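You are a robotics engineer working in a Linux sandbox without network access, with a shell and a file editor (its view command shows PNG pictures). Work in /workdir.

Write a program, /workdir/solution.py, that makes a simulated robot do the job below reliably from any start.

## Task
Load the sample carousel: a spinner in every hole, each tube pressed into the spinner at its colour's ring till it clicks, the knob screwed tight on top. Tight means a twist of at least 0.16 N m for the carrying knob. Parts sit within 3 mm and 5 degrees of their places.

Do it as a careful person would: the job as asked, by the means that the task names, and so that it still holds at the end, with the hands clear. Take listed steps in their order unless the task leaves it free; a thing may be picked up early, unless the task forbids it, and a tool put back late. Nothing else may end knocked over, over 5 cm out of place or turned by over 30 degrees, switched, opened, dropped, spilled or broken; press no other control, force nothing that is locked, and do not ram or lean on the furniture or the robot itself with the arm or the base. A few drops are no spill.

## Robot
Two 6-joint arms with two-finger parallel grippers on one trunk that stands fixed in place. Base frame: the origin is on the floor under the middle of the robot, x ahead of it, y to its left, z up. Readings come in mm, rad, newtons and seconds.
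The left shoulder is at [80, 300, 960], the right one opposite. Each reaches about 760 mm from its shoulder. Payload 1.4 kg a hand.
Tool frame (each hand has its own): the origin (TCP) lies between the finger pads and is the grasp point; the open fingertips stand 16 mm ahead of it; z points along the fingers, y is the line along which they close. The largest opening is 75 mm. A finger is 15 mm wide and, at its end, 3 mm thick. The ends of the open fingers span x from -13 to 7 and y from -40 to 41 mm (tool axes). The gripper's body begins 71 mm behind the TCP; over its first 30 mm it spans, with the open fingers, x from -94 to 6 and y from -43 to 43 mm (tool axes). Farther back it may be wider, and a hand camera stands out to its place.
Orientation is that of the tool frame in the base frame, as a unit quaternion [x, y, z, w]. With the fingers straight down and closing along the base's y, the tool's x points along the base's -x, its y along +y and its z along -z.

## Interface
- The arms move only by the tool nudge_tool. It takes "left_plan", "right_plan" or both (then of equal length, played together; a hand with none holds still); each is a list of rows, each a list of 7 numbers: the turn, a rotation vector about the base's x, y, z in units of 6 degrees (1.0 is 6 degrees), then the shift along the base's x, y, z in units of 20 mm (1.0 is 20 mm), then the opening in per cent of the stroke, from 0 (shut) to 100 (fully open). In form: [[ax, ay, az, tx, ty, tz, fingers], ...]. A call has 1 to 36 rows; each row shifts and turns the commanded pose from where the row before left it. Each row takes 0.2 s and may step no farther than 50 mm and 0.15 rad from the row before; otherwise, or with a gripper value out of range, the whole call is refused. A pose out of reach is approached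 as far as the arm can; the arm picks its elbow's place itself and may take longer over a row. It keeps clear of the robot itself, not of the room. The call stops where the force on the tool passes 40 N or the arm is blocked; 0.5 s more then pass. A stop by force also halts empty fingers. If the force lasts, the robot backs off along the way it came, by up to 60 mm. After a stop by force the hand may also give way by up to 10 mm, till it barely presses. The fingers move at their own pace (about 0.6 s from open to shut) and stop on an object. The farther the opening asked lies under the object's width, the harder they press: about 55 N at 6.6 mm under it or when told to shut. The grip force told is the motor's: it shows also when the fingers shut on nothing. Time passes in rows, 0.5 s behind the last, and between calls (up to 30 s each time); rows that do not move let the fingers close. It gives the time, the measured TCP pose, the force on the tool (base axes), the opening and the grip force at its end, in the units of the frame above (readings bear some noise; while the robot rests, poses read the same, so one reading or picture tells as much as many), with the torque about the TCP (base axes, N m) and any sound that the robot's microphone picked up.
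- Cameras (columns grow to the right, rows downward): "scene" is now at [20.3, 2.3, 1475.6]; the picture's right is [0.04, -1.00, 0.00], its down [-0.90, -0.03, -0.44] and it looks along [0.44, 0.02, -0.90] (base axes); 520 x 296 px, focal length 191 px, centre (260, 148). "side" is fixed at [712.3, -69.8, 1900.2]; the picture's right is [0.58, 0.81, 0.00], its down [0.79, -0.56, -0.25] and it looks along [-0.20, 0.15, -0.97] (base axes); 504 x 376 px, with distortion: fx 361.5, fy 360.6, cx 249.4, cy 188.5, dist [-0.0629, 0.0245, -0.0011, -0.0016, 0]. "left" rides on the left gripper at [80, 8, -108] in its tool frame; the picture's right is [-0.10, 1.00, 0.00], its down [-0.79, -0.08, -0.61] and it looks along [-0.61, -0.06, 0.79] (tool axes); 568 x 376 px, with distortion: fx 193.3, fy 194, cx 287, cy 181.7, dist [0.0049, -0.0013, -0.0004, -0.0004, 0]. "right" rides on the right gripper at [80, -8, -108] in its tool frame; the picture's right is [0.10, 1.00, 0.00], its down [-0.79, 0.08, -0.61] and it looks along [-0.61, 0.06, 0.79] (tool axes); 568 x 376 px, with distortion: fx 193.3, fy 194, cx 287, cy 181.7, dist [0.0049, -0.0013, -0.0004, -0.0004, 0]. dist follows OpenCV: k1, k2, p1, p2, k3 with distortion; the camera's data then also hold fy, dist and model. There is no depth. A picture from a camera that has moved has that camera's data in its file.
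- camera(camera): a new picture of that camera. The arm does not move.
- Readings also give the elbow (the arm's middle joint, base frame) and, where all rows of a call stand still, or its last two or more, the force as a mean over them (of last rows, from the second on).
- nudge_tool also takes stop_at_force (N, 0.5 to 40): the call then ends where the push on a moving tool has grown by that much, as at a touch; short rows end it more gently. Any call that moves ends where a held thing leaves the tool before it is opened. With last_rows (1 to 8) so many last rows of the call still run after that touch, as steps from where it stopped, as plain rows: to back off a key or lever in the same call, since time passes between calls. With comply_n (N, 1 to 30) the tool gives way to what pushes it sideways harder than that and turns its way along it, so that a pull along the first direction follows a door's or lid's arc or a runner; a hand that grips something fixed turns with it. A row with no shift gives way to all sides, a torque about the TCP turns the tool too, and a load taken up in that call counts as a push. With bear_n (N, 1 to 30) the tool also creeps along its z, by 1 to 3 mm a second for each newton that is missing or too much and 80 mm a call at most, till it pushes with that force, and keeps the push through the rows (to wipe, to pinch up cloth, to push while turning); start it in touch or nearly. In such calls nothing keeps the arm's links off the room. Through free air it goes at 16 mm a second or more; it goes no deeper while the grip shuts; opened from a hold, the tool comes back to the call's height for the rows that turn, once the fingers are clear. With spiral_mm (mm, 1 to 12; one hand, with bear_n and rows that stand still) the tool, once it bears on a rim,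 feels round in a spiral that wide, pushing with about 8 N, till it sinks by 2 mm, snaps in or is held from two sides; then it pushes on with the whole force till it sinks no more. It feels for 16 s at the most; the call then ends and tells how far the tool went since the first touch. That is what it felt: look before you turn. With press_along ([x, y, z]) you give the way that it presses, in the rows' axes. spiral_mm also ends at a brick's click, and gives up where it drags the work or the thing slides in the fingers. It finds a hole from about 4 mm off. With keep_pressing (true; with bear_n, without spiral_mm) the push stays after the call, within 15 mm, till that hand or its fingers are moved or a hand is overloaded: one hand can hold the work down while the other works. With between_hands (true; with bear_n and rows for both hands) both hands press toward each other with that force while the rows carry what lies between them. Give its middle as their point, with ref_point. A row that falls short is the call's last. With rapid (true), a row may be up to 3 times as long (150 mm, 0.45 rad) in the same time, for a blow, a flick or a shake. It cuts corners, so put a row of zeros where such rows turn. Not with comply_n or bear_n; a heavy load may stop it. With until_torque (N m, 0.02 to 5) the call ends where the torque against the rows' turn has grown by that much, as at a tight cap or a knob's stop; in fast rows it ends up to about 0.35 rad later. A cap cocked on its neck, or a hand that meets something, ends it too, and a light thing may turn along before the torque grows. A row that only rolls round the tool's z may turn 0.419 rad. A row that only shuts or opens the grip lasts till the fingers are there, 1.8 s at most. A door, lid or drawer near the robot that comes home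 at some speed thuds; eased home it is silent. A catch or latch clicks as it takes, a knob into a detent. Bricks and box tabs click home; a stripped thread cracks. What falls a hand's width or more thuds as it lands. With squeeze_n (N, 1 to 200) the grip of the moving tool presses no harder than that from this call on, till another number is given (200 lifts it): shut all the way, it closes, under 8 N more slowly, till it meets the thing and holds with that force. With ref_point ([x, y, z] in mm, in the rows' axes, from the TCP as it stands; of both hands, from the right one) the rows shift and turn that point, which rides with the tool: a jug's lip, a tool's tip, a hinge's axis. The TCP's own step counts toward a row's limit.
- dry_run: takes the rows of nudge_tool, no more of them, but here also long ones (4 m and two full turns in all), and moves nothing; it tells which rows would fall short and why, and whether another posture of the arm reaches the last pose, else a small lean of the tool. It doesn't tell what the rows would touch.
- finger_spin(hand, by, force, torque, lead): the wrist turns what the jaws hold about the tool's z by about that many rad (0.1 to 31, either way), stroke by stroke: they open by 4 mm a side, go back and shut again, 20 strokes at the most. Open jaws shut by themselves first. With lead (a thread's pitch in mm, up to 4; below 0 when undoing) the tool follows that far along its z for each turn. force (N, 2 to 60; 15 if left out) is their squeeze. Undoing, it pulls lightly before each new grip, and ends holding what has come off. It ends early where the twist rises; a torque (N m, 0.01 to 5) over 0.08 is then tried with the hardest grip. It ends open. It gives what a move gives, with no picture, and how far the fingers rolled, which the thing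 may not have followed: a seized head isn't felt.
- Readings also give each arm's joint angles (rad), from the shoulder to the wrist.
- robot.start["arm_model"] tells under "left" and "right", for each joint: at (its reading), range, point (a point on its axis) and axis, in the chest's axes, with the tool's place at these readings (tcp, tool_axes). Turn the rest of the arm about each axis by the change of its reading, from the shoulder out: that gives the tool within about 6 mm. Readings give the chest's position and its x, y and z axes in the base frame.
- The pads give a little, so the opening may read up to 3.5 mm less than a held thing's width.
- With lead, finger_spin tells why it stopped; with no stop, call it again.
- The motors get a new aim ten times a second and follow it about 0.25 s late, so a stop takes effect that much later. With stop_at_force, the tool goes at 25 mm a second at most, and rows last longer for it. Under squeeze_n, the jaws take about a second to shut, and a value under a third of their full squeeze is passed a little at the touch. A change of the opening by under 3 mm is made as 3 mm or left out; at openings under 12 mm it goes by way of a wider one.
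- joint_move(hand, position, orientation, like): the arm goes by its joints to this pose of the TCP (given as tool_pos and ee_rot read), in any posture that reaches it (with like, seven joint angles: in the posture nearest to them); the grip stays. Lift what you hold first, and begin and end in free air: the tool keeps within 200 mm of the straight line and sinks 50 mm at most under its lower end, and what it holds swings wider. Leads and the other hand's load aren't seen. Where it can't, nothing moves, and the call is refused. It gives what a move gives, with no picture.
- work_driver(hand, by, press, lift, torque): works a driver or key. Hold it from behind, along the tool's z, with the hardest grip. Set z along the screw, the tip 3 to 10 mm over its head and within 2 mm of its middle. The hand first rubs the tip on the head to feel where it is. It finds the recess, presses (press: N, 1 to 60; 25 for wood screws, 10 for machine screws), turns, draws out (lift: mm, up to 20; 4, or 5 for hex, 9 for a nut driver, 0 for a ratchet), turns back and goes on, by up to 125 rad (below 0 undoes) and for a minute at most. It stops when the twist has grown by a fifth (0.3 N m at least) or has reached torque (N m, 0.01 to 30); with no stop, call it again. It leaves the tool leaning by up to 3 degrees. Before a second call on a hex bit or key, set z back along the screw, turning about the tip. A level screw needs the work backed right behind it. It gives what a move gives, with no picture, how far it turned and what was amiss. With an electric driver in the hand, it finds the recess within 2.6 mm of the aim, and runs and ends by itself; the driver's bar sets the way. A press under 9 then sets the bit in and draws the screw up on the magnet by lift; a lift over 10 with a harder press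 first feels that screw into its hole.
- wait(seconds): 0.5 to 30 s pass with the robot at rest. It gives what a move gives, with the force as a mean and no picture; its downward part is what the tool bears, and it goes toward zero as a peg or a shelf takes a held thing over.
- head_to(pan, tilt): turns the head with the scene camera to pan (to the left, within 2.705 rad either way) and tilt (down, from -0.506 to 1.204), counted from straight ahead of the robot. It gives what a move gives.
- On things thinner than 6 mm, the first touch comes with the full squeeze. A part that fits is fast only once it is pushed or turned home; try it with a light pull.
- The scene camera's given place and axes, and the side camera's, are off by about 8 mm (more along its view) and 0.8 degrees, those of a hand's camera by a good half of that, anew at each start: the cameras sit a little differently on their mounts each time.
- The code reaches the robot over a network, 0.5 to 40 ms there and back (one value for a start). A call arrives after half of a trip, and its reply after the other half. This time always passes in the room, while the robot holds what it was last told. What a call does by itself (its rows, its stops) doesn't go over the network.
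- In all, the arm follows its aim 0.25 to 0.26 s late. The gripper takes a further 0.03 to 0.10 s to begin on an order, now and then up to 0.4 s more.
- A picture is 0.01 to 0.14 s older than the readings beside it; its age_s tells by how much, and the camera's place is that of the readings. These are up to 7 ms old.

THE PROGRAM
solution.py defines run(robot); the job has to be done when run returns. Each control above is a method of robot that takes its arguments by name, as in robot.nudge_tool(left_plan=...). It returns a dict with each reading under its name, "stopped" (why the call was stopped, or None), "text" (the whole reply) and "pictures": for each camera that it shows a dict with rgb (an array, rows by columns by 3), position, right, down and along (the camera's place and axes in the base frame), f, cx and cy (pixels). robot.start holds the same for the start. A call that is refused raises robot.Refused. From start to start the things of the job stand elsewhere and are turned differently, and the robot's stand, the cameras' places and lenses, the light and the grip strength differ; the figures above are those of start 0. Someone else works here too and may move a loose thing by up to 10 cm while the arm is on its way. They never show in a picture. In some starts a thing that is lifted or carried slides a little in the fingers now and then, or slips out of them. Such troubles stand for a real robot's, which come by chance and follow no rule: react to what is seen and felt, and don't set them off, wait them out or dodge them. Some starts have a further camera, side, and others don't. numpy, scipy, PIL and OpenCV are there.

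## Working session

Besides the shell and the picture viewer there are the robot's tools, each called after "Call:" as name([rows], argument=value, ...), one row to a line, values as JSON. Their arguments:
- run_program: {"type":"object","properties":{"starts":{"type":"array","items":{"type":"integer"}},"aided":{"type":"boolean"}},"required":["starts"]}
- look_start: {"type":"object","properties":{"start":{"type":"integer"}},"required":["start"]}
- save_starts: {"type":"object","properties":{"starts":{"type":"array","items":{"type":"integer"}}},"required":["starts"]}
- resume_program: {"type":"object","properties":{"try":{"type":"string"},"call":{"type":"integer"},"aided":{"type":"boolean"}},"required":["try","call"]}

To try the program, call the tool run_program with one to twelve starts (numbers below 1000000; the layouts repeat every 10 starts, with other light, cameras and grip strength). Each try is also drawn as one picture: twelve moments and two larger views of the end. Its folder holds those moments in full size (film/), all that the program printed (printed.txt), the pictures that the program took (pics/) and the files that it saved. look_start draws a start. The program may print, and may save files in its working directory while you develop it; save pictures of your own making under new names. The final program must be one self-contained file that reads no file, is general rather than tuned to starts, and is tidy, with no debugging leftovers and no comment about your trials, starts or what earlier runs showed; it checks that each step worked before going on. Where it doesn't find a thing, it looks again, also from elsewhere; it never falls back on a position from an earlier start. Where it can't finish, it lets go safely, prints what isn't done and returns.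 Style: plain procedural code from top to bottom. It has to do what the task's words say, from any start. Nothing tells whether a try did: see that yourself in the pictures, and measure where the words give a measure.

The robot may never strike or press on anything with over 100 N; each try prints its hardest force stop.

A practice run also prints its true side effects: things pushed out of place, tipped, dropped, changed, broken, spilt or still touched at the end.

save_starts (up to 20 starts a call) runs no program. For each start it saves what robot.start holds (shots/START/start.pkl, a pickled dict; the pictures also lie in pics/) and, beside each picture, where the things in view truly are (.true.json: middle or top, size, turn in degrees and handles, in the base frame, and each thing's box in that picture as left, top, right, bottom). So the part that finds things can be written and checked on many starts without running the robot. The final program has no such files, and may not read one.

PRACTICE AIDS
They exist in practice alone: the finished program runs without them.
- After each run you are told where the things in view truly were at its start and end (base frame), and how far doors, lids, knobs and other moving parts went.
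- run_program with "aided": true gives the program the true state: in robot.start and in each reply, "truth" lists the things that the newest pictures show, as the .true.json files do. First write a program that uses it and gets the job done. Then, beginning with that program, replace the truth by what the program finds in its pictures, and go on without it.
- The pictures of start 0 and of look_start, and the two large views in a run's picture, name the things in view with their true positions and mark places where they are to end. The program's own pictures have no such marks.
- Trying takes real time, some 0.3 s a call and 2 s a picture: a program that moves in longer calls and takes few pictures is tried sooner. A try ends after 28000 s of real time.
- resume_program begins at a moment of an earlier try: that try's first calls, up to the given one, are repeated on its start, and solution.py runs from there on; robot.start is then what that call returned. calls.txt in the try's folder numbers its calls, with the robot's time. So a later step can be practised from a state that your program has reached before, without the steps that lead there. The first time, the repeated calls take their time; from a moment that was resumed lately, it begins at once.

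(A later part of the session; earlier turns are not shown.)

```bash
cd /workdir && cat src/p1_base.py src/p2_model.py
```

```text
"""Load the sample carousel: spinners, then tubes, then the carrying knob.

The parts' shapes are known; their places, the arms' reading errors and the hand cameras'
mounts are estimated together by fitting the shapes' edges to the pictures. Lengths are in
mm and angles in rad.
"""
from copy import copy
from types import SimpleNamespace

import cv2
import numpy as np
from scipy.optimize import linear_sum_assignment
from scipy.spatial import ConvexHull
from scipy.spatial.transform import Rotation

DEG = np.pi / 180
UP = np.array([0.0, 0.0, 1.0])
HANDS = ("left", "right")
JOINTS = [0, 1, 3, 4, 5, 6]
OPEN = 75.0

# ---------------------------------------------------------------- shapes

BENCH_Z = 740.0
PLATE_Z, POST_Z, STUD_Z = 136.0, 188.0, 198.0
HOLE_CIRCLE = 72.0
SPINNER_LEN, STEM_LEN = 74.0, 52.0
TUBE_LEN, COLLAR_FOOT, COLLAR_TOP = 181.0, 142.0, 158.0
KNOB_LEN = 30.0
RACK_FLOOR = 6.0

BENCH, WALL, GRIPPER = (135, 160, 178), (175, 178, 172), (48, 48, 48)
PLATE, BLACK = (195, 200, 208), (12, 12, 14)
COLOURS = {"red": (170, 40, 38), "blue": (42, 75, 150), "yellow": (215, 180, 50),
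           "green": (55, 120, 58), "white": (215, 215, 210), "purple": (100, 55, 135),
           "orange": (215, 110, 45), "black": (42, 42, 42)}
HOLES = [HOLE_CIRCLE * np.array([np.cos(k * np.pi / 4), -np.sin(k * np.pi / 4)]) for k in range(8)]
SLOTS = [np.array([x, y]) for y in (-26.5, 26.5) for x in (-75.0, -25.0, 25.0, 75.0)]


def cylinder(z0, z1, radius, side, top=None, at=(0, 0), trust=1.0):
    """An upright cylinder; trust is the weight of its edges in a fit."""
    return np.array([*at, z0, z1, radius, *side, *(top or side), trust], float)


CYLINDERS = {
    "carousel": [cylinder(0, 6, 100, (125, 135, 140), (140, 142, 140), trust=0),
                 cylinder(6, POST_Z, 26, BLACK, trust=0),
                 cylinder(POST_Z, STUD_Z, 4, (150, 150, 145), trust=0.5),
                 cylinder(PLATE_Z - 12, PLATE_Z, 104, (175, 180, 190), PLATE)]
    + [cylinder(PLATE_Z, PLATE_Z + 0.02, 20, c, at=h) for c, h in zip(COLOURS.values(), HOLES)]
    + [cylinder(PLATE_Z, PLATE_Z + 0.04, 12, (160, 165, 170), at=h, trust=0) for h in HOLES],
    "spinner rack": [cylinder(45, 45.02, 9.5, (60, 42, 22), at=p, trust=0) for p in SLOTS],
    "tube rack": [cylinder(60, 60.02, 3.2, (120, 125, 122), at=p, trust=0) for p in SLOTS],
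    "spinner": [cylinder(0, STEM_LEN, 8.5, (85, 115, 55)),
                cylinder(STEM_LEN - 0.5, 59, 12.1, (55, 65, 40)),
                cylinder(59, 69, 11.8, (30, 30, 32)),
                cylinder(69, SPINNER_LEN, 12.5, (135, 142, 128), (152, 158, 145)),
                cylinder(SPINNER_LEN, SPINNER_LEN + 0.02, 4, (95, 100, 92), trust=0.3)],
    "knob": [cylinder(0, 15, 10.8, (25, 25, 27)), cylinder(15, 27.5, 17.5, (28, 28, 30)),
             cylinder(27.5, KNOB_LEN, 15.5, (32, 32, 33))],
}
for name, colour in COLOURS.items():
    CYLINDERS[name + " tube"] = [cylinder(COLLAR_FOOT, COLLAR_TOP, 5.7, colour),
                                 cylinder(172, 178, 3.2, colour), cylinder(178, TUBE_LEN, 4, colour)]
GLASS_RADIUS = 2.5

# Lower end, upper end and radius of the cylinders that enclose each body.
CYLINDERS_FOR_CLEARANCE = {
    "carousel": [(0, 7, 101), (0, POST_Z, 26), (POST_Z, STUD_Z, 4), (PLATE_Z - 12, PLATE_Z, 104)],
    "spinner": [(0, STEM_LEN, 8.7), (STEM_LEN, SPINNER_LEN, 12.5)],
    "knob": [(0, 15, 11), (15, KNOB_LEN, 18)],
    **{name + " tube": [(0, TUBE_LEN, 4), (COLLAR_FOOT, COLLAR_TOP, 6)] for name in COLOURS}}

# Half length, half width, height, side colour and top colour of each rack's block.
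BLOCKS = {"spinner rack": (100, 50, 45, (98, 68, 36), (128, 90, 48)),
          "tube rack": (95, 46, 60, (160, 162, 157), (192, 195, 188))}

# A finger's corners: tool x, distance outside its pad, tool z.
FINGER = np.array([(x, t * side, z) for x, t, z in (
    (7, 2.7, 14.5), (-6, 2.7, 14.5), (7, 21, -46), (7, 23, -62), (-90, 21, -52), (-90, 23, -62))
    for side in (0, 1)], float)
# The edges of a finger that its hand's camera sees: two ends and the side that is open.
FINGER_OUTLINE = [((-5.6, -0.07, 14.24), (-41, 1.58, -26), (0, -1, 0)),
                  ((7, 2.71, 14.24), (7, 6.31, -6), (0, 1, 0)),
                  ((7, 6.88, -11), (7, 21.39, -46), (0, 1, 0)),
                  ((-5.6, -0.07, 14.24), (7, 0, 14.24), (0, 0, 1))]

# Balls (x, y, z, radius, in the tool frame) that fill a finger and the rest of the hand.
FINGER_BALLS = np.array([
    (5, 1.5, 13.5, 2), (4.5, 2, 6, 2.5), (4, 3, -2, 3), (3.5, 3.5, -10, 3.5), (2, 5, -19, 5),
    (0, 7.5, -30, 7), (-2, 10, -42, 10), (-3, 11, -58, 12), (-4, 1.5, 13.5, 2), (-12, 2.5, 3, 3.5),
    (-23, 4, -10, 5), (-18, 6, -24, 6), (-37, 7, -26, 8), (-24, 10, -44, 11), (-54, 10, -42, 11),
    (-79, 11, -56, 13)])
BODY_BALLS = np.array(
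    [(x, y, -78, 22) for x in (-15, -44, -72) for y in (-24, 24)]
    + [(x, y, -74, 14) for x in (-6, -81) for y in (-34, 0, 34)]
    + [(-44, 0, -110, 34), (-44, 0, -140, 36), (-44, 0, -170, 42)]
    + [(x, 0, -119, 7) for x in (0, 20, 40, 58)], float)
CAMERA_BALL = np.array([88.0, 8.0, -119.0, 21.0])


# ---------------------------------------------------------------- geometry

def turn(vector):
    """The rotation matrices of rotation vectors."""
    vector = np.asarray(vector, float)
    return Rotation.from_rotvec(vector.reshape(-1, 3)).as_matrix().reshape(*vector.shape, 3)


def turn_between(a, b):
    """The rotation vectors, in the base frame, that take the axes a to the axes b."""
    return Rotation.from_matrix(b @ np.swapaxes(a, -1, -2)).as_rotvec()


def apply(matrix, vector):
    return (matrix @ np.asarray(vector, float)[..., None])[..., 0]


def nearest_rotation(matrix):
    u, _, v = np.linalg.svd(np.asarray(matrix, float))
    return u @ v


def length_of(vector):
    return np.linalg.norm(vector, axis=-1)


def unit(vector):
    return vector / (length_of(vector)[..., None] + 1e-12)


def wrap(angle):
    return (angle + np.pi) % (2 * np.pi) - np.pi


def bearing(vector):
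    return np.arctan2(vector[..., 1], vector[..., 0])


def level(azimuth):
    return np.stack([np.cos(azimuth), np.sin(azimuth), np.zeros_like(azimuth)], -1)


def combinations(*values):
    return [grid.ravel() for grid in np.meshgrid(*values, indexing="ij")]


def tool_axes(azimuth, tilt, roll=0.0):
    """Fingers tilted from straight down toward azimuth; without roll they close along a level line."""
    return (turn(np.multiply.outer(azimuth, UP)) @ turn(np.multiply.outer(tilt, [0, -1, 0]))
            @ np.diag([-1.0, 1.0, -1.0]) @ turn(np.multiply.outer(roll, UP)))


def spins(axes, point):
    """Twists (columns) of unit turns about axes (rows) through a point or points."""
    return np.hstack([axes, np.cross(point, axes)]).T


def shifts(axes):
    return np.hstack([np.zeros_like(axes), axes]).T


# ---------------------------------------------------------------- arms

UPPER_ARM, FOREARM, WRIST_LINK, STRAIGHT_ELBOW = 264.0, 252.25, 74.0, 0.2402
WRIST_CENTRE = np.array([-44.0, 0.0, -166.4])


def read_arm(start, hand):
    model = start["arm_model"][hand]
    chest = np.array(start["chest axes"], float).T
    origin = np.array(start["chest position"], float)
    low, high = np.array(model["range"], float)[JOINTS].T
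    low[2] = STRAIGHT_ELBOW + 0.2
    return SimpleNamespace(
        home=np.array(model["at"], float)[JOINTS], low=low, high=high,
        points=np.array(model["point"], float)[JOINTS] @ chest.T + origin,
        axes=unit(np.array(model["axis"], float)[JOINTS] @ chest.T),
        tcp=chest @ model["tcp"] + origin,
        frame=nearest_rotation(chest @ np.array(model["tool_axes"], float).T))


def forward(arm, q):
    """The TCP, the tool's axes, and each joint's axis and point at joint angles q."""
    steps = turn(arm.axes * (q - arm.home)[..., None])
    rot, shift = np.eye(3), np.zeros(3)
    axes, points = np.empty((*q.shape, 3)), np.empty((*q.shape, 3))
    for j in range(6):
        axes[..., j, :], points[..., j, :] = rot @ arm.axes[j], rot @ arm.points[j] + shift
        rot = rot @ steps[..., j, :, :]
        shift = points[..., j, :] - rot @ arm.points[j]
    return rot @ arm.tcp + shift, rot @ arm.frame, axes, points


def inverse(arm, tcp, rot):
    """The joint angles for tool poses; the elbow is straight where a pose is out of reach."""
    wrist = tcp + rot @ WRIST_CENTRE - arm.points[0]
    shoulder, side = arm.points[1] - arm.points[0], np.sign(arm.axes[0, 2])
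    swing = bearing(wrist)
    local = turn(np.multiply.outer(-swing, UP)) @ rot
    x, z = local[..., 0], local[..., 2]
    pitch = np.arctan2(z[..., 0], z[..., 2]) % (2 * np.pi)
    plain = np.stack([np.cos(pitch), 0 * pitch, -np.sin(pitch)], -1)
    roll = np.arctan2((x * np.cross(z, plain)).sum(-1), (x * plain).sum(-1))
    out = length_of(wrist[..., :2]) - length_of(shoulder[:2]) - WRIST_LINK * np.sin(pitch)
    rise = wrist[..., 2] - shoulder[2] - WRIST_LINK * np.cos(pitch)
    bend = np.arccos(np.clip((out ** 2 + rise ** 2 - UPPER_ARM ** 2 - FOREARM ** 2)
                             / (2 * UPPER_ARM * FOREARM), -1, 1))
    lean = np.arctan2(out, rise) - np.arctan2(FOREARM * np.sin(bend), UPPER_ARM + FOREARM * np.cos(bend))
    elbow = bend + STRAIGHT_ELBOW
    return np.stack([side * swing, lean, elbow, pitch - lean - elbow,
                     np.pi / 2 - side * np.arcsin(z[..., 1]), side * roll], -1)


def room_of(arm, q):
    """How far the joint that is nearest to an end of its range is from it."""
    return np.minimum(q - arm.low, arm.high - q).min(-1)


# ---------------------------------------------------------------- the estimate

# One arm's unknowns, with their prior spread.
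ARM_PRIOR = {"base": [4, 4, 4], "zero": np.array([1, 1, 1, 1.5, 1.5, 2.5]) * DEG,
             "sag": np.array([0.5, 0.5, 0.5]) * DEG, "play": np.full(6, 0.1 * DEG),
             "wander": np.array([0.07, 0.1, 0.1, 0.15, 0.15, 0.25]) * DEG,
             "tip": [2, 2, 2], "mount turn": np.full(3, 0.4 * DEG), "mount shift": [3, 3, 6],
             "zoom": [0.008]}
STANDS = ("carousel", "spinner rack", "tube rack")
SPINNERS = [f"spinner {k + 1}" for k in range(8)]
TUBES = [name + " tube" for name in COLOURS]
PARTS = SPINNERS + TUBES + ["knob"]
# How far a joint's command runs ahead of it while it moves down, and up, its range.
LAG = np.array([[-0.45, -1.75, -1.1, -1.4, -0.95, -0.95], [0.45, 1.25, 1.0, 1.2, 0.95, 0.95]]) * DEG
# How the shoulder's share of that grows with each 400 mm of reach beyond the first.
LAG_GROWTH = np.array([[0, -1.6, 0, 0, 0, 0], [0, 0.85, 0, 0, 0, 0]]) * DEG


def new_state(robot):
    start = robot.start
    s = SimpleNamespace(robot=robot, now=start, arms={}, index={}, found=set(), parts={}, walls=[],
                        heard=[], doubted=set(), head=np.array(start["pictures"]["scene"]["position"], float))
    prior = {(hand, key): spread for hand in HANDS for key, spread in ARM_PRIOR.items()}
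    prior["bench"] = [10]
    prior.update({name: [1, 1, 0.01] for name in STANDS})
    prior.update({name: [1, 1, 1, 0.01, 0.01] for name in PARTS})
    spreads = []
    for key, spread in prior.items():
        s.index[key] = np.arange(len(spread)) + len(spreads)
        spreads += list(spread)
    s.x, s.cov = np.zeros(len(spreads)), np.diag(np.square(spreads))
    s.x[s.index["bench"]] = BENCH_Z
    for hand in HANDS:
        arm = s.arms[hand] = read_arm(start, hand)
        arm.q = np.array(start[hand + "_joint angles"], float)[JOINTS]
        arm.aim, arm.calls, arm.way, arm.lag = arm.q.copy(), np.inf, np.zeros(6), LAG.copy()
        arm.opening = arm.order = min(start[hand + "_opening"], OPEN)
        tcp, rot = forward(arm, arm.q)[:2]
        picture = start["pictures"][hand]
        arm.half_view = np.array(picture["rgb"].shape[1::-1]) / 2 / picture["f"]
        arm.eye = rot.T @ (picture["position"] - tcp)
        arm.eye_axes = rot.T @ nearest_rotation([picture[k] for k in ("right", "down", "along")]).T
    return s


def reset(s, key, values, spreads):
    """Forget what was known of some unknowns and give them a new mean and spread."""
    i = s.index[key]
    s.x[i] = values
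    s.cov[i, :] = s.cov[:, i] = 0
    s.cov[i, i] = np.square(spreads)


def loosen(s, key, spreads):
    i = s.index[key]
    s.cov[i, i] += np.square(spreads)


def way_at(arm, q):
    """On which side of its backlash each joint lies (-1 to 1) once it has moved on to q."""
    return np.clip(arm.way + (q - arm.q) / (0.15 * DEG), -1, 1)


def take_readings(s, reply):
    """Keep a reply's readings; the error of a joint that has moved is less well known."""
    s.now = reply
    s.heard.append(str(reply.get("heard", "")))
    for hand, arm in s.arms.items():
        q = np.array(reply[hand + "_joint angles"], float)[JOINTS]
        step = q - arm.q
        arm.way, arm.q, arm.opening = way_at(arm, q), q, reply[hand + "_opening"]
        keep = np.exp(-np.abs(step) / (12 * DEG) - np.abs(step).max() / (40 * DEG) - 0.04 * (step != 0))
        i = s.index[hand, "wander"]
        s.x[i] *= keep
        s.cov[i, :] *= keep[:, None]
        s.cov[:, i] *= keep
        s.cov[i, i] += (1 - keep ** 2) * ARM_PRIOR["wander"] ** 2


def true_tool(s, hand, q=None):
    """Where the tool truly is at joint readings q: TCP, axes, joint axes, joint points, levers.

    The levers say how far the hand's weight hangs out from the shoulder, elbow and wrist.
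    """
    arm = s.arms[hand]
    q = arm.q if q is None else q
    x = lambda key: s.x[s.index[hand, key]]
    tcp, _, axes, points = forward(arm, q)
    lever = -np.cross(axes, tcp[..., None, :] - points)[..., 1:4, 2] / [400, 400, 200]
    true = q + x("zero") + x("wander") - x("play") * way_at(arm, q)
    true[..., 1:4] += x("sag") * lever
    tcp, rot, axes, points = forward(arm, true)
    return tcp + rot @ x("tip") + x("base"), rot, axes, points + x("base"), lever


def joints_for(s, hand, tcp, rot):
    """The joint readings at which the tool truly has these poses."""
    arm = s.arms[hand]
    q = inverse(arm, tcp, rot)
    for _ in range(3):
        read, read_axes = forward(arm, q)[:2]
        true, true_axes = true_tool(s, hand, q)[:2]
        q = inverse(arm, read + tcp - true, rot @ np.swapaxes(true_axes, -1, -2) @ read_axes)
    return q


def pose(s, name, known=None):
    """A body's origin, its axes, and its twist per unit of each unknown."""
    if known is not None and name in known:
        return known[name]
    twist = np.zeros((6, len(s.x)))
    if name in HANDS:
        origin, rot, axes, points, lever = true_tool(s, name)
        joints = spins(axes, points)
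        for key, columns in (("base", shifts(np.eye(3))), ("zero", joints), ("wander", joints),
                             ("play", -joints * s.arms[name].way), ("sag", joints[:, 1:4] * lever),
                             ("tip", shifts(rot.T))):
            twist[:, s.index[name, key]] = columns
    elif name == "bench":
        origin, rot = UP * s.x[s.index["bench"]], np.eye(3)
        twist[5, s.index["bench"]] = 1
    elif name in STANDS:
        x, y, yaw = s.x[s.index[name]]
        origin, rot = np.array([x, y, s.x[s.index["bench"][0]]]), turn(yaw * UP)
        twist[5, s.index["bench"]] = 1
        twist[:, s.index[name]] = np.hstack([shifts(np.eye(3)[:2]), spins(UP[None], origin)])
    else:
        part, x = s.parts[name], s.x[s.index[name]]
        origin, rot, twist = pose(s, part.on, known)
        seat = rot @ part.axes
        pivot = origin + rot @ part.at + seat @ x[:3]
        rot = turn(seat[:, :2] @ x[3:]) @ seat
        origin = pivot - part.pivot * rot[:, 2]
        twist = twist.copy()
        twist[:, s.index[name]] = np.hstack([shifts(seat.T), spins(seat.T[:2], pivot)])
    if known is not None:
        known[name] = origin, rot, twist
    return origin, rot, twist


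def seat_part(s, name, on, at, spreads, pivot=0.0, axes=np.eye(3), slot=None):
    """Say that a part rests on a body, with the point `pivot` up its axis at `at` there."""
    s.parts[name] = SimpleNamespace(on=on, at=np.array(at, float), axes=axes, pivot=pivot, slot=slot)
    reset(s, name, 0, spreads)


def point_on(s, name, height=0.0, at=(0, 0)):
    origin, rot, _ = pose(s, name)
    return origin + rot @ [*at, height]


def kind_of(name):
    return "spinner" if name in SPINNERS else name


def root_of(s, name):
    """The stand or hand that carries a body; a loose part is its own root."""
    while name in s.parts and s.parts[name].on != "bench":
        name = s.parts[name].on
    return name


def bodies(s):
    """The stands that have been found, and the parts whose places are known."""
    return s.found | {name for name in s.parts if root_of(s, name) in (*s.found, *HANDS, *s.parts)}


def carried_by(s, root):
    """A body, if it has been found, with all the parts that it carries."""
    return [name for name in sorted(bodies(s)) if root_of(s, name) == root]


def other(hand):
    return HANDS[1 - HANDS.index(hand)]


def copy_of(s):
    """A copy of the state whose estimate can be changed freely."""
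    return SimpleNamespace(**{**vars(s), "x": s.x.copy(), "cov": s.cov.copy(), "found": set(s.found),
                              "parts": dict(s.parts), "arms": {hand: copy(arm) for hand, arm in s.arms.items()}})
```

```bash
cd /workdir && cat src/p3_vision.py
```

```text
# ---------------------------------------------------------------- cameras

def lens_of(picture):
    return SimpleNamespace(
        at=np.array(picture["position"], float),
        axes=nearest_rotation([picture[k] for k in ("right", "down", "along")]).T,
        focal=np.array([picture["f"], picture.get("fy", picture["f"])], float),
        centre=np.array([picture["cx"], picture["cy"]], float),
        dist=np.array(picture.get("dist", np.zeros(5)), float),
        size=np.array(picture["rgb"].shape[1::-1]))


def hand_lens(s, hand, picture, known=None):
    """A hand's camera where it truly is, with its twist per unit of each unknown."""
    arm, lens = s.arms[hand], lens_of(picture)
    x = lambda key: s.x[s.index[hand, key]]
    tcp, rot, twist = pose(s, hand, known)
    seat = rot @ arm.eye_axes
    lens.at = tcp + rot @ arm.eye + seat @ x("mount shift")
    lens.axes = seat @ turn(x("mount turn"))
    lens.focal *= 1 + x("zoom")
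    lens.twist = twist.copy()
    lens.twist[:, s.index[hand, "mount shift"]] = shifts(seat.T)
    lens.twist[:, s.index[hand, "mount turn"]] = spins(seat.T, lens.at)
    return lens


def project(lens, points):
    c = (points - lens.at) @ lens.axes
    depth = np.maximum(c[..., 2], 1.0)
    x, y = c[..., 0] / depth, c[..., 1] / depth
    k1, k2, p1, p2 = lens.dist[:4]
    x, y = np.clip(x, -2.5, 2.5), np.clip(y, -2.5, 2.5)
    r = x * x + y * y
    grow = 1 + k1 * r + k2 * r * r
    bent = np.stack([x * grow + 2 * p1 * x * y + p2 * (r + 2 * x * x),
                     y * grow + p1 * (r + 2 * y * y) + 2 * p2 * x * y], -1)
    return np.where(c[..., 2:] > 1, bent * lens.focal + lens.centre, -999.0)


def in_picture(lens, pixels, margin=3):
    return ((pixels >= margin) & (pixels <= lens.size - 1 - margin)).all(-1)


def sample(image, pixels):
    """The image at a 2-D array of pixel positions."""
    return cv2.remap(image, pixels.astype(np.float32), None, cv2.INTER_LINEAR,
                     borderMode=cv2.BORDER_REPLICATE)


# ---------------------------------------------------------------- drawing the estimate

def box_corners(low, high):
    return np.array([(x, y, z) for x in (low[0], high[0]) for y in (low[1], high[1])
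                     for z in (low[2], high[2])], float)


def faces_of(corners):
    return np.unique(ConvexHull(corners).equations.round(4), axis=0)


FINGER_FACES = faces_of(FINGER) - [0, 0, 0, 1.0]
PALM_FACES = [faces_of(box_corners((-94, -45, -90), (7, 45, -55))),
              faces_of(box_corners((-76, -31, -250), (-12, 31, -90)))]


def moved_faces(faces, origin, rot):
    normals = faces[:, :3] @ rot.T
    return np.column_stack([normals, faces[:, 3] - normals @ origin])


def draw_scene(s, known, names=None, hands=HANDS):
    """Bodies (by default all that have been found) as cylinders and convex solids in the base frame."""
    rows, owners, solids = [], [], []
    for name in sorted(bodies(s)) if names is None else names:
        origin, rot, _ = pose(s, name, known)
        shape = np.array(CYLINDERS[kind_of(name)])
        rows.append(np.column_stack([origin + shape[:, :3] @ rot.T, np.tile(rot[:, 2], (len(shape), 1)),
                                     shape[:, 3] - shape[:, 2], shape[:, 4:]]))
        owners += [name] * len(shape)
        if name in BLOCKS:
            length, width, height, side, top = BLOCKS[name]
            faces = np.column_stack([np.vstack([np.eye(3), -np.eye(3)]),
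                                     [-length, -width, -height, -length, -width, 0]])
            solids.append((moved_faces(faces, origin, rot), side, top))
    for hand in hands:
        origin, rot, _ = pose(s, hand, known)
        for sign in (1, -1):
            pad = origin + rot[:, 1] * sign * s.arms[hand].opening / 2
            solids.append((moved_faces(FINGER_FACES, pad, rot * [1, sign, 1]), GRIPPER, GRIPPER))
        solids += [(moved_faces(faces, origin, rot), GRIPPER, GRIPPER) for faces in PALM_FACES]
    rows = np.vstack(rows) if rows else np.zeros((0, 15))
    return SimpleNamespace(foot=rows[:, :3], axis=rows[:, 3:6], length=rows[:, 6], radius=rows[:, 7],
                           side=rows[:, 8:11], top=rows[:, 11:14], trust=rows[:, 14],
                           owners=np.array(owners), solids=solids)


def cast(scene, eye, targets):
    """Distance to, and colour of, the first thing on each ray from the eye toward a target."""
    rays = unit(targets - eye)
    depth = np.full(len(rays), np.inf)
    colour = np.where(rays[:, 2:] < -0.2, BENCH, WALL).astype(float)
    with np.errstate(divide="ignore", invalid="ignore"):
        if len(scene.foot):
            middle = scene.foot + scene.axis * scene.length[:, None] / 2 - eye
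            bound = (middle ** 2).sum(1) - scene.radius ** 2 - scene.length ** 2 / 4
            ray, k = np.nonzero(rays @ middle.T >= np.sqrt(np.maximum(bound, 0)) - 1e9 * (bound < 0))
            off = eye - scene.foot
            height = (off * scene.axis).sum(1)
            across = off - height[:, None] * scene.axis
            along = (rays[ray] * scene.axis[k]).sum(1)
            a, b = 1 - along ** 2, (rays[ray] * across[k]).sum(1)
            root = np.sqrt(b * b - a * ((across ** 2).sum(1) - scene.radius ** 2)[k])
            low, high = -height[k] / along, (scene.length - height)[k] / along
            wall, cap = (-b - root) / a, np.minimum(low, high)
            enter = np.maximum(wall, cap)
            hit = np.nonzero((enter > 0) & (enter <= np.minimum((root - b) / a, np.maximum(low, high))))[0]
            hit = hit[np.argsort(-enter[hit])]
            depth[ray[hit]] = enter[hit]
            side = scene.side[k[hit]]
            end = np.where(along[hit, None] < 0, scene.top[k[hit]], 0.7 * side)
            colour[ray[hit]] = np.where((cap > wall)[hit, None], end, side)
        for faces, side, top in scene.solids:
            slope = rays @ faces[:, :3].T
            reach = -(faces[:, :3] @ eye + faces[:, 3]) / slope
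            entries = np.where(slope < 0, reach, -np.inf)
            enter = entries.max(1)
            hit = (enter > 0) & (enter < np.where(slope > 0, reach, np.inf).min(1)) & (enter < depth)
            depth[hit] = enter[hit]
            colour[hit] = np.where(faces[entries[hit].argmax(1), 2:3] > 0.9, top, side)
    return depth, colour


def line_points(lens, a, b, spacing):
    count = int(np.linalg.norm(b - a) * lens.focal[0] / np.linalg.norm((a + b) / 2 - lens.at) / spacing)
    count = min(max(count, 2), 40)
    return a + (b - a) * ((np.arange(count) + 0.5) / count)[:, None], np.tile(unit(b - a), (count, 1))


def outline(s, scene, lens, names, known, spacing=2.5):
    """Points on the bodies' visible edges, each with the colour step expected across it.

    Between a pale thing and the wall or a white tube, the light decides which side is the brighter.
    """
    pieces = []
    for k in np.nonzero(np.isin(scene.owners, names) & (scene.trust > 0))[0]:
        foot, axis, length, radius = scene.foot[k], scene.axis[k], scene.length[k], scene.radius[k]
        off = lens.at - foot
        toward = off - (off @ axis) * axis
        distance = np.linalg.norm(toward)
        toward, beside = toward / distance, np.cross(axis, toward / distance)
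        count = int(np.clip(2 * np.pi * radius * lens.focal[0] / np.linalg.norm(off) / spacing, 8, 120))
        angle = (np.arange(count)[:, None] + 0.5) * 2 * np.pi / count
        ring = foot + radius * (np.cos(angle) * toward + np.sin(angle) * beside)
        tangents = np.cos(angle) * beside - np.sin(angle) * toward
        lines = [(ring + length * axis, tangents)]
        if length > 1:
            lines.append((ring, tangents))
            near = min(radius / distance, 1)
            for sign in (1, -1):
                a = foot + radius * (near * toward + sign * np.sqrt(1 - near ** 2) * beside)
                lines.append(line_points(lens, a, a + length * axis, spacing))
        pieces += [(*line, scene.owners[k], scene.trust[k]) for line in lines]
    for name in set(names) & set(BLOCKS):
        origin, rot, _ = pose(s, name, known)
        length, width, height = BLOCKS[name][:3]
        corners = origin + box_corners((-length, -width, 0), (length, width, height)) @ rot.T
        pieces += [(*line_points(lens, corners[a], corners[b], 1.5 * spacing), name, 1.0)
                   for a, b in ((0, 1), (2, 3), (4, 5), (6, 7), (1, 3), (5, 7), (1, 5), (3, 7))]
    if not pieces:
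        return None
    points, tangents = (np.vstack([piece[k] for piece in pieces]) for k in (0, 1))
    owners, trust = (np.concatenate([[piece[k]] * len(piece[0]) for piece in pieces]) for k in (2, 3))
    keep = in_picture(lens, project(lens, points))
    points, tangents, owners, trust = points[keep], tangents[keep], owners[keep], trust[keep]
    distance = np.linalg.norm(points - lens.at, axis=1)
    across = unit(np.cross(points - lens.at, tangents))
    pixel = across * (distance / lens.focal[0])[:, None]
    steps = np.array([-1.2, -0.1, 0, 0.1, 1.2])[:, None, None]
    depth, colour = cast(scene, lens.at, (points + steps * pixel).reshape(-1, 3))
    depth, colour = depth.reshape(5, -1), colour.reshape(5, -1, 3)
    contrast = colour[3] - colour[1]
    size = np.linalg.norm(contrast, axis=1)
    veiled = ((colour == GRIPPER).all(2) & (depth < distance)).any(0)
    sides = colour[[1, 3]]
    either = (sides > 115).all((0, 2)) & ((sides == WALL).all(2).any(0) | (owners == "white tube"))
    keep = ((depth[2] > distance - 0.7) & ~veiled & (size > np.where(either, 1, 25))
            & (((colour[4] - colour[0]) * contrast).sum(1) > 0.5 * size ** 2))
    contrast[either] = 25
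    return SimpleNamespace(points=points[keep], across=across[keep], tangents=tangents[keep], either=either[keep],
                           contrast=contrast[keep], owners=owners[keep], trust=trust[keep])


def finger_outline(s, hand, lens, known):
    origin, rot, _ = pose(s, hand, known)
    points, tangents, across = [], [], []
    for sign in (1, -1):
        frame = rot * [1, sign, 1]
        pad = origin + frame[:, 1] * s.arms[hand].opening / 2
        for a, b, out in FINGER_OUTLINE:
            p, t = line_points(lens, pad + frame @ a, pad + frame @ b, 2.0)
            side = unit(np.cross(p - lens.at, t))
            points.append(p)
            tangents.append(t)
            across.append(side * np.sign(side @ frame @ out)[:, None])
    points = np.vstack(points)
    return SimpleNamespace(points=points, across=np.vstack(across), tangents=np.vstack(tangents),
                           contrast=np.full(points.shape, 55.0), owners=np.array([hand] * len(points)),
                           trust=np.ones(len(points)), either=np.zeros(len(points), bool))


def joined(*groups):
    groups = [vars(g) for g in groups if g is not None and len(g.points)]
    if groups:
        return SimpleNamespace(**{key: np.concatenate([g[key] for g in groups]) for key in groups[0]})


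# ---------------------------------------------------------------- fitting edges

def linearise(lens, edges):
    """Add each edge point's pixel, its normal there, and its shift per unit twist and zoom."""
    p = edges.points
    edges.pixels = project(lens, p)
    slope = np.stack([project(lens, p + 0.01 * e) - edges.pixels for e in np.eye(3)], -1) / 0.01
    along = unit(np.einsum("nij,nj->ni", slope, edges.tangents))
    normal = np.column_stack([-along[:, 1], along[:, 0]])
    edges.normals = normal * np.sign(np.einsum("ni,nij,nj->n", normal, slope, edges.across))[:, None]
    pull = np.einsum("ni,nij->nj", edges.normals, slope)
    edges.rows = np.column_stack([np.cross(p, pull), pull,
                                  ((edges.pixels - lens.centre) * edges.normals).sum(1)])


def best_shift(image, edges, chosen, reach):
    """The shift of the picture, within reach pixels, that lays the chosen edges on it best."""
    chosen = chosen[::max(1, len(chosen) // 150)]
    stride = 1 if reach < 8 else 1.5
    steps = np.arange(-reach, reach + 0.1, stride)
    grid = np.stack(np.meshgrid(steps, steps), -1).reshape(-1, 2)
    at, normals = edges.pixels[chosen] + grid[:, None], edges.normals[chosen]
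    contrast = edges.contrast[chosen]
    step = ((sample(image, at + 1.2 * normals) - sample(image, at - 1.2 * normals)) * contrast).sum(2)
    step = np.where(edges.either[chosen], np.abs(step), step)
    score = np.clip(step / (contrast ** 2).sum(1), -0.2, 0.5).mean(1)
    return grid[np.argmax(score * (1 - 0.15 * (grid ** 2).sum(1) / reach ** 2))]


def find_edges(image, edges, guess, reach):
    """How far along its normal each edge truly lies, and how clearly it shows (0 to 1)."""
    steps = np.arange(-reach - 0.75, reach + 0.76, 0.5)
    at = edges.pixels[:, None] + (guess[:, None] + steps)[..., None] * edges.normals[:, None]
    profile = np.einsum("nkc,nc->nk", sample(image, at), unit(edges.contrast))
    slope, steps = (profile[:, 3:] - profile[:, :-3]) / 1.5, steps[:-3] + 0.75
    slope[edges.either] = np.abs(slope[edges.either])
    best = np.argmax(slope * (1 - 0.4 * (steps / reach) ** 2), 1)
    row, k = np.arange(len(best)), np.clip(best, 1, len(steps) - 2)
    before, peak, after = slope[row, k - 1], slope[row, k], slope[row, k + 1]
    fine = np.clip((before - after) / np.minimum(before - 2 * peak + after, -1e-6), -2, 2) / 4
    clear = (k == best) & (peak > 3) & (peak > 0.06 * np.linalg.norm(edges.contrast, axis=1))
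    return guess + steps[k] + fine, clear * np.minimum(peak / 20, 1)


EDGE_NOISE = 1.0


def body_maps(s, hand, lens, names, known):
    """For each body, its twist against the camera, and the zoom, per unit of each unknown."""
    zoom = np.zeros(len(s.x))
    zoom[s.index[hand, "zoom"]] = 1
    return {name: np.vstack([pose(s, name, known)[2] - lens.twist, zoom]) for name in names}


def solve_edges(s, mean, firmness, maps, edges, offsets, weights, scales):
    """Move the estimate so that the edges meet their measured offsets, ignoring strays."""
    groups = {name: np.nonzero(edges.owners == name)[0] for name in maps}
    rest, step = offsets - edges.guess, np.zeros(len(s.x))
    for scale in scales:
        weight = weights / (1 + (rest / scale) ** 2) ** 2 / EDGE_NOISE ** 2
        information, pull = firmness.copy(), firmness @ (mean - s.x)
        for name, i in groups.items():
            weighted = edges.rows[i].T * weight[i]
            information += maps[name].T @ (weighted @ edges.rows[i]) @ maps[name]
            pull += maps[name].T @ (weighted @ offsets[i])
        step = np.linalg.solve(information, pull)
        for name, i in groups.items():
            rest[i] = offsets[i] - edges.rows[i] @ (maps[name] @ step)
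    s.x = s.x + step
    return information, rest


def fit_picture(s, hand, picture, names):
    """Refine the estimate by one hand picture.

    Returns, for each body, the share of its expected edges that were found, and their number.
    """
    image = cv2.GaussianBlur(picture["rgb"].astype(np.float32), (0, 0), 0.6)
    mean, firmness = s.x.copy(), np.linalg.inv(s.cov)
    information, cov, result = firmness, s.cov, {}
    for stage, reach in enumerate((3.0, 3.0, 2.0, 1.5)):
        known = {}
        lens = hand_lens(s, hand, picture, known)
        edges = joined(outline(s, draw_scene(s, known), lens, names, known),
                       finger_outline(s, hand, lens, known) if hand in names else None)
        if edges is None:
            break
        linearise(lens, edges)
        maps = body_maps(s, hand, lens, sorted(set(edges.owners)), known)
        edges.guess = np.zeros(len(edges.points))
        if stage < 2:
            doubt = np.zeros(len(edges.points))
            for name, m in maps.items():
                rows = edges.rows[edges.owners == name]
                doubt[edges.owners == name] = np.sqrt(((rows @ (m @ cov @ m.T)) * rows).sum(1))
            groups = {name: root_of(s, name) if stage == 0 else name for name in maps}
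            groups = np.array([groups[name] for name in edges.owners])
            for group in set(groups):
                i = np.nonzero(groups == group)[0]
                wide = min(3.5 * np.percentile(doubt[i], 80), 24)
                if wide > 2.5 and len(i) >= 12:
                    edges.guess[i] = edges.normals[i] @ best_shift(image, edges, i, np.ceil(wide))
        offsets, clear = find_edges(image, edges, edges.guess, reach)
        information, rest = solve_edges(s, mean, firmness, maps, edges, offsets, clear * edges.trust,
                                        reach * np.array([1, 0.6, 0.45]))
        cov = np.linalg.inv(information)
        matched = (clear > 0) & (np.abs(rest) < 0.8)
        expected = {name: matched[(edges.owners == name) & (matched | ~edges.either)] for name in maps}
        result = {name: (found.mean(), len(found)) for name, found in expected.items() if len(found)}
    s.cov = (cov + cov.T) / 2
    s.shown = (edges, rest, matched) if result else None  #DEV
    return result


def band_evidence(strip, step):
    """How much each place in a strip looks like the middle of a band as wide as the glass (0 to 1)."""
    channels = np.stack([strip.mean(2) / 2.5, (strip[..., 1] + strip[..., 2]) / 2 - strip[..., 0]], -1)
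    middle, beside = (cv2.blur(channels, (int(width / step) | 1, 5)) for width in (2 * GLASS_RADIUS, 3))
    left, right = (middle - np.roll(beside, sign * round((GLASS_RADIUS + 1.5) / step), 1) for sign in (1, -1))
    above, below = np.maximum(np.minimum(left, right), 0), np.maximum(np.minimum(-left, -right), 0)
    clutter = cv2.dilate(np.maximum(length_of(left), length_of(right)), np.ones((1, int(6 / step) | 1)))
    teal = above[..., 1]
    return np.hypot(above[..., 0] + below[..., 0], teal) / (clutter + 1.5) * np.minimum(0.6 + teal / 6, 1)


def fit_glass(s, hand, picture, name):
    """Refine the estimate by a tube's glass, a faint teal band; tells how many mm of it were seen."""
    known, step, reach = {}, 0.25, 20
    lens = hand_lens(s, hand, picture, known)
    origin, rot, _ = pose(s, name, known)
    points = origin + np.outer(np.arange(136) + 2, rot[:, 2])
    across = unit(np.cross(points - lens.at, rot[:, 2]))
    offsets = np.arange(-reach - 8, reach + 8.1, step)
    pixels = project(lens, points[:, None] + offsets[:, None] * across[:, None])
    visible = (in_picture(lens, pixels[:, len(offsets) // 2], 6)
               & (cast(draw_scene(s, known), lens.at, points)[0] > length_of(points - lens.at) - 4))
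    if visible.sum() < 25:
        return 0
    evidence = band_evidence(sample(picture["rgb"].astype(np.float32), pixels), step) * visible[:, None]
    edges = SimpleNamespace(points=points[4::8], across=across[4::8], tangents=np.tile(rot[:, 2], (17, 1)),
                            owners=np.array([name] * 17), guess=np.zeros(17))
    linearise(lens, edges)
    scale = (np.diff(pixels[4::8], axis=1)[:, len(offsets) // 2] * edges.normals).sum(1) / step
    maps = body_maps(s, hand, lens, [name], known)
    ends = np.nonzero(visible[4::8])[0][[0, -1]]
    moves = edges.rows[ends] @ maps[name] / scale[ends, None]
    lines = np.column_stack(combinations(*[np.arange(-reach, reach + 0.1, 0.5)] * 2))
    surprise = (lines @ np.linalg.inv(moves @ s.cov @ moves.T + 0.1 * np.eye(2)) * lines).sum(1)
    share = np.clip((np.arange(17) - ends[0]) / (ends[1] - ends[0]), 0, 1)
    columns = np.round((lines[:, :1] + np.diff(lines) * share - offsets[0]) / step).astype(int)
    evidence = evidence.reshape(17, 8, -1).mean(1)
    best = columns[np.argmax(evidence[np.arange(17), columns].sum(1) - 0.5 * np.log1p(surprise / 2))]
    window = best[:, None] + np.arange(-5, 6)
    near = evidence[np.arange(17)[:, None], window]
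    weights = np.maximum(near - 0.6 * near.max(1, keepdims=True), 0) + 1e-9
    found = (weights * offsets[window]).sum(1) / weights.sum(1) * scale
    clear = near.max(1) * (near.max(1) > 0.12)
    edges.guess = offsets[best] * scale
    if clear.sum() > 1.2:
        information, rest = solve_edges(s, s.x.copy(), np.linalg.inv(s.cov), maps, edges, found, 16 * clear,
                                        [1.5, 0.8, 0.6, 0.6])
        s.cov = np.linalg.inv(information)
        s.glass = evidence, offsets, found / scale, clear, rest  #DEV
        return 8 * int(((clear > 0) & (np.abs(rest) < 0.6)).sum())
    return 0
```

```bash
cd /workdir && cat src/p4_motion.py
```

```text
# ---------------------------------------------------------------- keeping clear

class Setback(Exception):
    """A step did not work as planned."""


def hand_balls(s, hand, opening, loaded):
    """Balls in the tool frame that fill a hand and, if loaded, the part that it holds."""
    finger = FINGER_BALLS + [0, opening / 2, 0, 0]
    balls = [finger, finger * [1, -1, 1, 1], BODY_BALLS,
             [CAMERA_BALL * [1, np.sign(s.arms[hand].eye[1]), 1, 1]]]
    tcp, rot = true_tool(s, hand)[:2]
    for name in carried_by(s, hand) if loaded else []:
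        origin, axes, _ = pose(s, name)
        for low, high, radius in CYLINDERS_FOR_CLEARANCE[kind_of(name)]:
            for height in np.arange(low + min(radius, 5), high, 12):
                balls.append([[*(origin + height * axes[:, 2] - tcp) @ rot, radius]])
    return np.vstack(balls)


def arm_balls(s, hand, q, balls):
    """The centres and radii of the balls that fill a whole arm, at each row of joint angles."""
    tcp, rot, _, points, _ = true_tool(s, hand, np.atleast_2d(q))
    share = np.linspace(0, 1, 6)[:, None]
    elbow, wrist = points[:, 2:3], points[:, 3:4]
    centres = [tcp[:, None] + balls[:, :3] @ rot.swapaxes(1, 2), elbow + share * (wrist - elbow),
               elbow + share[1:3] * (points[:, 1:2] - elbow)]
    return np.concatenate(centres, 1), np.concatenate([balls[:, 3], [48, 42, 36, 36, 36, 40, 42, 42]])


def obstacles(s, hand, ignore=(), postures=None):
    """What an arm has to keep clear of, as padded cylinders, boxes and half spaces.

    The other arm counts where it is, or else in each of the given postures.
    """
    known = {}
    rows = [[0, 0, 700, *UP, 850, 55, 0], [*s.arms[hand].points[0] + [10, 0, -50], *UP, 100, 25, 35]]
    boxes = [(np.array([62.0, 0.0, 832.0]), np.eye(3), np.array([122.0, 428.0, 35.0]))]
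    walls = [[*UP, -pose(s, "bench")[0][2]]] + s.walls
    for name in sorted(bodies(s) - set(ignore)):
        origin, rot, _ = pose(s, name, known)
        if name in BLOCKS:
            half = np.array(BLOCKS[name][:3]) * [1, 1, 0.5]
            if name == "tube rack" and not s.parts.keys() & TUBES:
                half[2] = (RACK_FLOOR + TUBE_LEN) / 2
            boxes.append((origin + half * UP, rot, half))
        elif root_of(s, name) not in HANDS:
            rows += [[*origin + low * rot[:, 2], *rot[:, 2], high - low, radius, 0]
                     for low, high, radius in CYLINDERS_FOR_CLEARANCE[kind_of(name)]]
    arm = s.arms[other(hand)]
    for q in [arm.q] if postures is None else postures:
        centres, radii = arm_balls(s, other(hand), q, hand_balls(s, other(hand), arm.opening, True))
        rows += [[*centre, *UP, 0, 0, radius + 28] for centre, radius in zip(centres[0], radii)]
    return SimpleNamespace(cylinders=np.array(rows, np.float32), boxes=boxes, walls=np.array(walls))


def outside(excess):
    """The signed distance to a solid, from how far a point lies beyond it along each of its axes."""
    return (np.sqrt(sum(np.maximum(e, 0) ** 2 for e in excess))
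            + np.minimum(np.max(excess, axis=0), 0))


def clearance(s, hand, q, balls, things):
    """The least gap between the arm and the obstacles at each row of joint angles, up to 40."""
    centres, radii = arm_balls(s, hand, q, balls)
    gaps = np.minimum((centres @ things.walls[:, :3].T + things.walls[:, 3]).min(2) - radii, 40)
    for middle, rot, half in things.boxes:
        excess = np.abs((centres - middle) @ rot) - half
        gaps = np.minimum(gaps, outside(np.moveaxis(excess, 2, 0)) - radii)
    low, high = centres.min((0, 1)) - 90, centres.max((0, 1)) + 90
    centres = centres.astype(np.float32)
    for row in things.cylinders:
        axis, (length, radius, pad) = row[3:6], row[6:]
        middle, extent = row[:3] + axis * length / 2, np.abs(axis) * length / 2 + radius + pad
        if (middle + extent > low).all() and (middle - extent < high).all():
            off = centres - middle
            along = off @ axis
            across = np.sqrt(np.maximum(np.einsum("nki,nki->nk", off, off) - along ** 2, 0))
            gaps = np.minimum(gaps, outside([across - radius, np.abs(along) - length / 2]) - pad - radii)
    return gaps.min(1)


def effort(a, b):
    """About how far the hand and the arm travel between two postures, in mm."""
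    return length_of((b - a) * [550, 500, 400, 240, 200, 130])


def between(a, b, step):
    return np.linspace(a, b, int(effort(a, b) / step) + 2)[1:]


def route(s, hand, goal):
    """Postures that lead to the goal through free air, by a raised or drawn-in way if need be."""
    arm, things = s.arms[hand], obstacles(s, hand)
    balls = hand_balls(s, hand, max(arm.opening, arm.order), True)
    ends = np.array([arm.q, goal])
    end_gaps = clearance(s, hand, ends, balls, things)
    tcps, rots = true_tool(s, hand, ends)[:2]
    rise, back, tilt = combinations([0, 30, 60, 100, 150, 220], [0, 50, 120, 200], [0, 0.3])
    stops = []
    for end, tcp, rot in zip(ends, tcps, rots):
        outward = unit((tcp - arm.points[0]) * [1, 1, 0])
        q = joints_for(s, hand, tcp + np.outer(rise, UP) - np.outer(back, outward),
                       turn(np.outer(tilt, np.cross(outward, UP))) @ rot)[1:]
        q = q[room_of(arm, q) > 0.05]
        stops.append([end, *q[clearance(s, hand, q, balls, things) > 15]] if len(q) else [end])
    ways = sorted(([ends[0], a, b, goal] for a in stops[0] for b in stops[1]),
                  key=lambda way: sum(effort(a, b) for a, b in zip(way, way[1:])))
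    shortfalls = {}

    def shortfall(a, b):
        key = a.tobytes() + b.tobytes()
        if key not in shortfalls:
            q = between(a, b, 14)
            away = length_of(true_tool(s, hand, q)[0][:, None] - tcps)
            needed = np.minimum((end_gaps - 2 + 0.25 * np.maximum(away - 15, 0)).min(1), 25)
            shortfalls[key] = (needed - clearance(s, hand, q, balls, things)).max()
        return shortfalls[key]

    for allowed in (0, 8):
        for way in ways[:400]:
            if all(shortfall(way[k], way[k + 1]) <= allowed for k in (0, 2, 1)):
                return np.vstack([between(a, b, 36) for a, b in zip(way, way[1:]) if effort(a, b) > 0.1]
                                 or [goal[None]])
    raise Setback(f"no free way for the {hand} arm")


# ---------------------------------------------------------------- moving

def send(s, hand, aims, orders=None, **options):
    """Play joint commands, with an opening for each, as the rows of as few calls as possible."""
    arm = s.arms[hand]
    orders = [arm.order] * len(aims) if orders is None else orders
    path, openings = [arm.aim], []
    for aim, order in zip(aims, orders):
        tcp, rot = forward(arm, np.array([path[-1], aim]))[:2]
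        count = int(max(length_of(tcp[1] - tcp[0]) / 45, length_of(turn_between(*rot)) / 0.135)) + 1
        path += list(np.linspace(path[-1], aim, count + 1)[1:])
        openings += [np.clip(order / OPEN * 100, 0, 100)] * count
    tcp, rot = forward(arm, np.array(path))[:2]
    rows = np.column_stack([turn_between(rot[:-1], rot[1:]) / (6 * DEG), np.diff(tcp, axis=0) / 20,
                            openings]).round(6)
    arm.aim, arm.order, fell_short = path[-1], orders[-1], False
    for part in np.array_split(rows, -(-len(rows) // 36)):
        reply = s.robot.nudge_tool(**{hand + "_plan": part.tolist()}, **options)
        take_readings(s, reply)
        arm.calls += 1
        fell_short |= "out of reach" in reply["text"]
        if reply["stopped"]:
            retake_command(s, hand)
            raise Setback(f"the {hand} arm stopped: {reply['stopped']}")
    if fell_short:
        retake_command(s, hand)


def retake_command(s, hand):
    """Set an arm's command anew, to where the arm is: stops shift it, and the rows' errors add up."""
    arm = s.arms[hand]
    arm.aim = np.clip(arm.q + lag_at(arm, arm.q).mean(0), arm.low - 0.05, arm.high - 0.02)
    tcp, rot = forward(arm, arm.aim)[:2]
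    try:
        take_readings(s, s.robot.joint_move(hand=hand, position=tcp.tolist(), like=np.insert(arm.aim, 2, 0).tolist(),
                                            orientation=Rotation.from_matrix(rot).as_quat().tolist()))
        arm.calls = 0
    except s.robot.Refused as refusal:  #DEV
        note("REFUSED", refusal)  #DEV
        arm.calls = np.inf  #DEV
    except s.robot.Refused:
        arm.calls = np.inf


def lag_at(arm, q):
    """How far each joint's command has to run ahead of it, down and up its range, in a posture."""
    return arm.lag + LAG_GROWTH * (length_of((forward(arm, q)[0] - arm.points[0])[:2]) / 400 - 1.05)


def commands_along(arm, path):
    """Commands that lead the joints along a path, each running ahead of its joint by the friction."""
    aims, lag, at, way = [], arm.aim - arm.q, arm.q, np.zeros(6, int)
    for q in path:
        way = np.where(np.abs(q - at) > 0.04 * DEG, np.sign(q - at), way).astype(int)
        lag = np.where(way != 0, lag_at(arm, q)[(way + 1) // 2, range(6)], lag)
        at = np.where(np.abs(q - at) > 0.04 * DEG, q, at)
        aims.append(at + lag)
    return np.array(aims), way


def follow(s, hand, path, free=True, ease=0.8):
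    """Move along a path of postures, and at its end ease the commands' lead by a share.

    A move through free air also measures the friction anew, and backs off if it ends in a touch.
    """
    arm, start = s.arms[hand], s.arms[hand].q
    aims, way = commands_along(arm, path)
    taken_up = start + 0.85 * (aims[0] - path[0]) + 0.15 * (arm.aim - start)
    lag = lag_at(arm, path[-1])
    rest = np.where(way != 0, (1 - ease) * aims[-1] + ease * (path[-1] + lag.mean(0)), aims[-1])
    send(s, hand, [taken_up, *aims, *[aims[-1]] * 3, rest])
    if free and length_of(s.now[hand + "_ft_force"]) > 14:
        back = np.vstack([start, path])[::-1]
        send(s, hand, back[:np.searchsorted(np.cumsum(effort(back[:-1], back[1:])), 50) + 2])
        raise Setback(f"the {hand} hand met something")
    if free and 0 < arm.calls < np.inf and arm.q[2] > 52 * DEG:
        friction_note(s, hand, start, path, aims, way)  #DEV
        side = (way + 1) // 2, range(6)
        arm.lag[side] += 0.3 * np.clip(aims[-1] - arm.q - lag[side], -DEG, DEG) * (way != 0)
        arm.lag = np.clip(arm.lag, LAG - 0.6 * np.abs(LAG), LAG + 0.6 * np.abs(LAG))
    note("follow", hand, "n", len(path), "move", (path[-1] - start) / DEG, "miss", (arm.q - path[-1]) / DEG,  #DEV
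         "mm", forward(arm, arm.q)[0] - forward(arm, path[-1])[0])  #DEV


def line(s, hand, tcp, rot, step):
    """The postures along a straight line from where the tool truly is to a pose."""
    here, axes = true_tool(s, hand)[:2]
    rotation = turn_between(axes, rot)
    count = int(max(length_of(tcp - here), 200 * length_of(rotation)) / step) + 1
    share = np.linspace(0, 1, count + 1)[1:, None]
    path = joints_for(s, hand, here + share * (tcp - here), turn(share * rotation) @ axes)
    if room_of(s.arms[hand], path).min() < -0.05:
        raise Setback(f"a pose is out of the {hand} arm's reach")
    return path


def glide(s, hand, tcp, rot=None, step=12, free=True):
    follow(s, hand, line(s, hand, tcp, true_tool(s, hand)[1] if rot is None else rot, step), free)


def rise(s, hand, height):
    """Lift a hand straight up by as much of a height as its arm reaches."""
    tcp, rot = true_tool(s, hand)[:2]
    path = joints_for(s, hand, tcp + np.outer(np.linspace(0, height, int(height / 8) + 2)[1:], UP), rot)
    follow(s, hand, path[:max(np.cumprod(room_of(s.arms[hand], path) > -0.05).sum(), 1)], free=False)


def travel(s, hand, goal):
    """Go to a posture through free air."""
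    arm = s.arms[hand]
    for _ in range(2):
        if arm.calls > 8:
            retake_command(s, hand)
        follow(s, hand, route(s, hand, goal))
        if effort(arm.q, goal) < 45:
            return
    raise Setback(f"the {hand} arm fell short of its goal")


def set_fingers(s, hand, opening, squeeze=None):
    arm = s.arms[hand]
    options = {} if squeeze is None else {"squeeze_n": squeeze}
    if squeeze is not None or abs(arm.order - opening) > 1 or abs(arm.opening - opening) > 3:
        send(s, hand, [arm.aim] * 4, [opening] * 4, **options)
```

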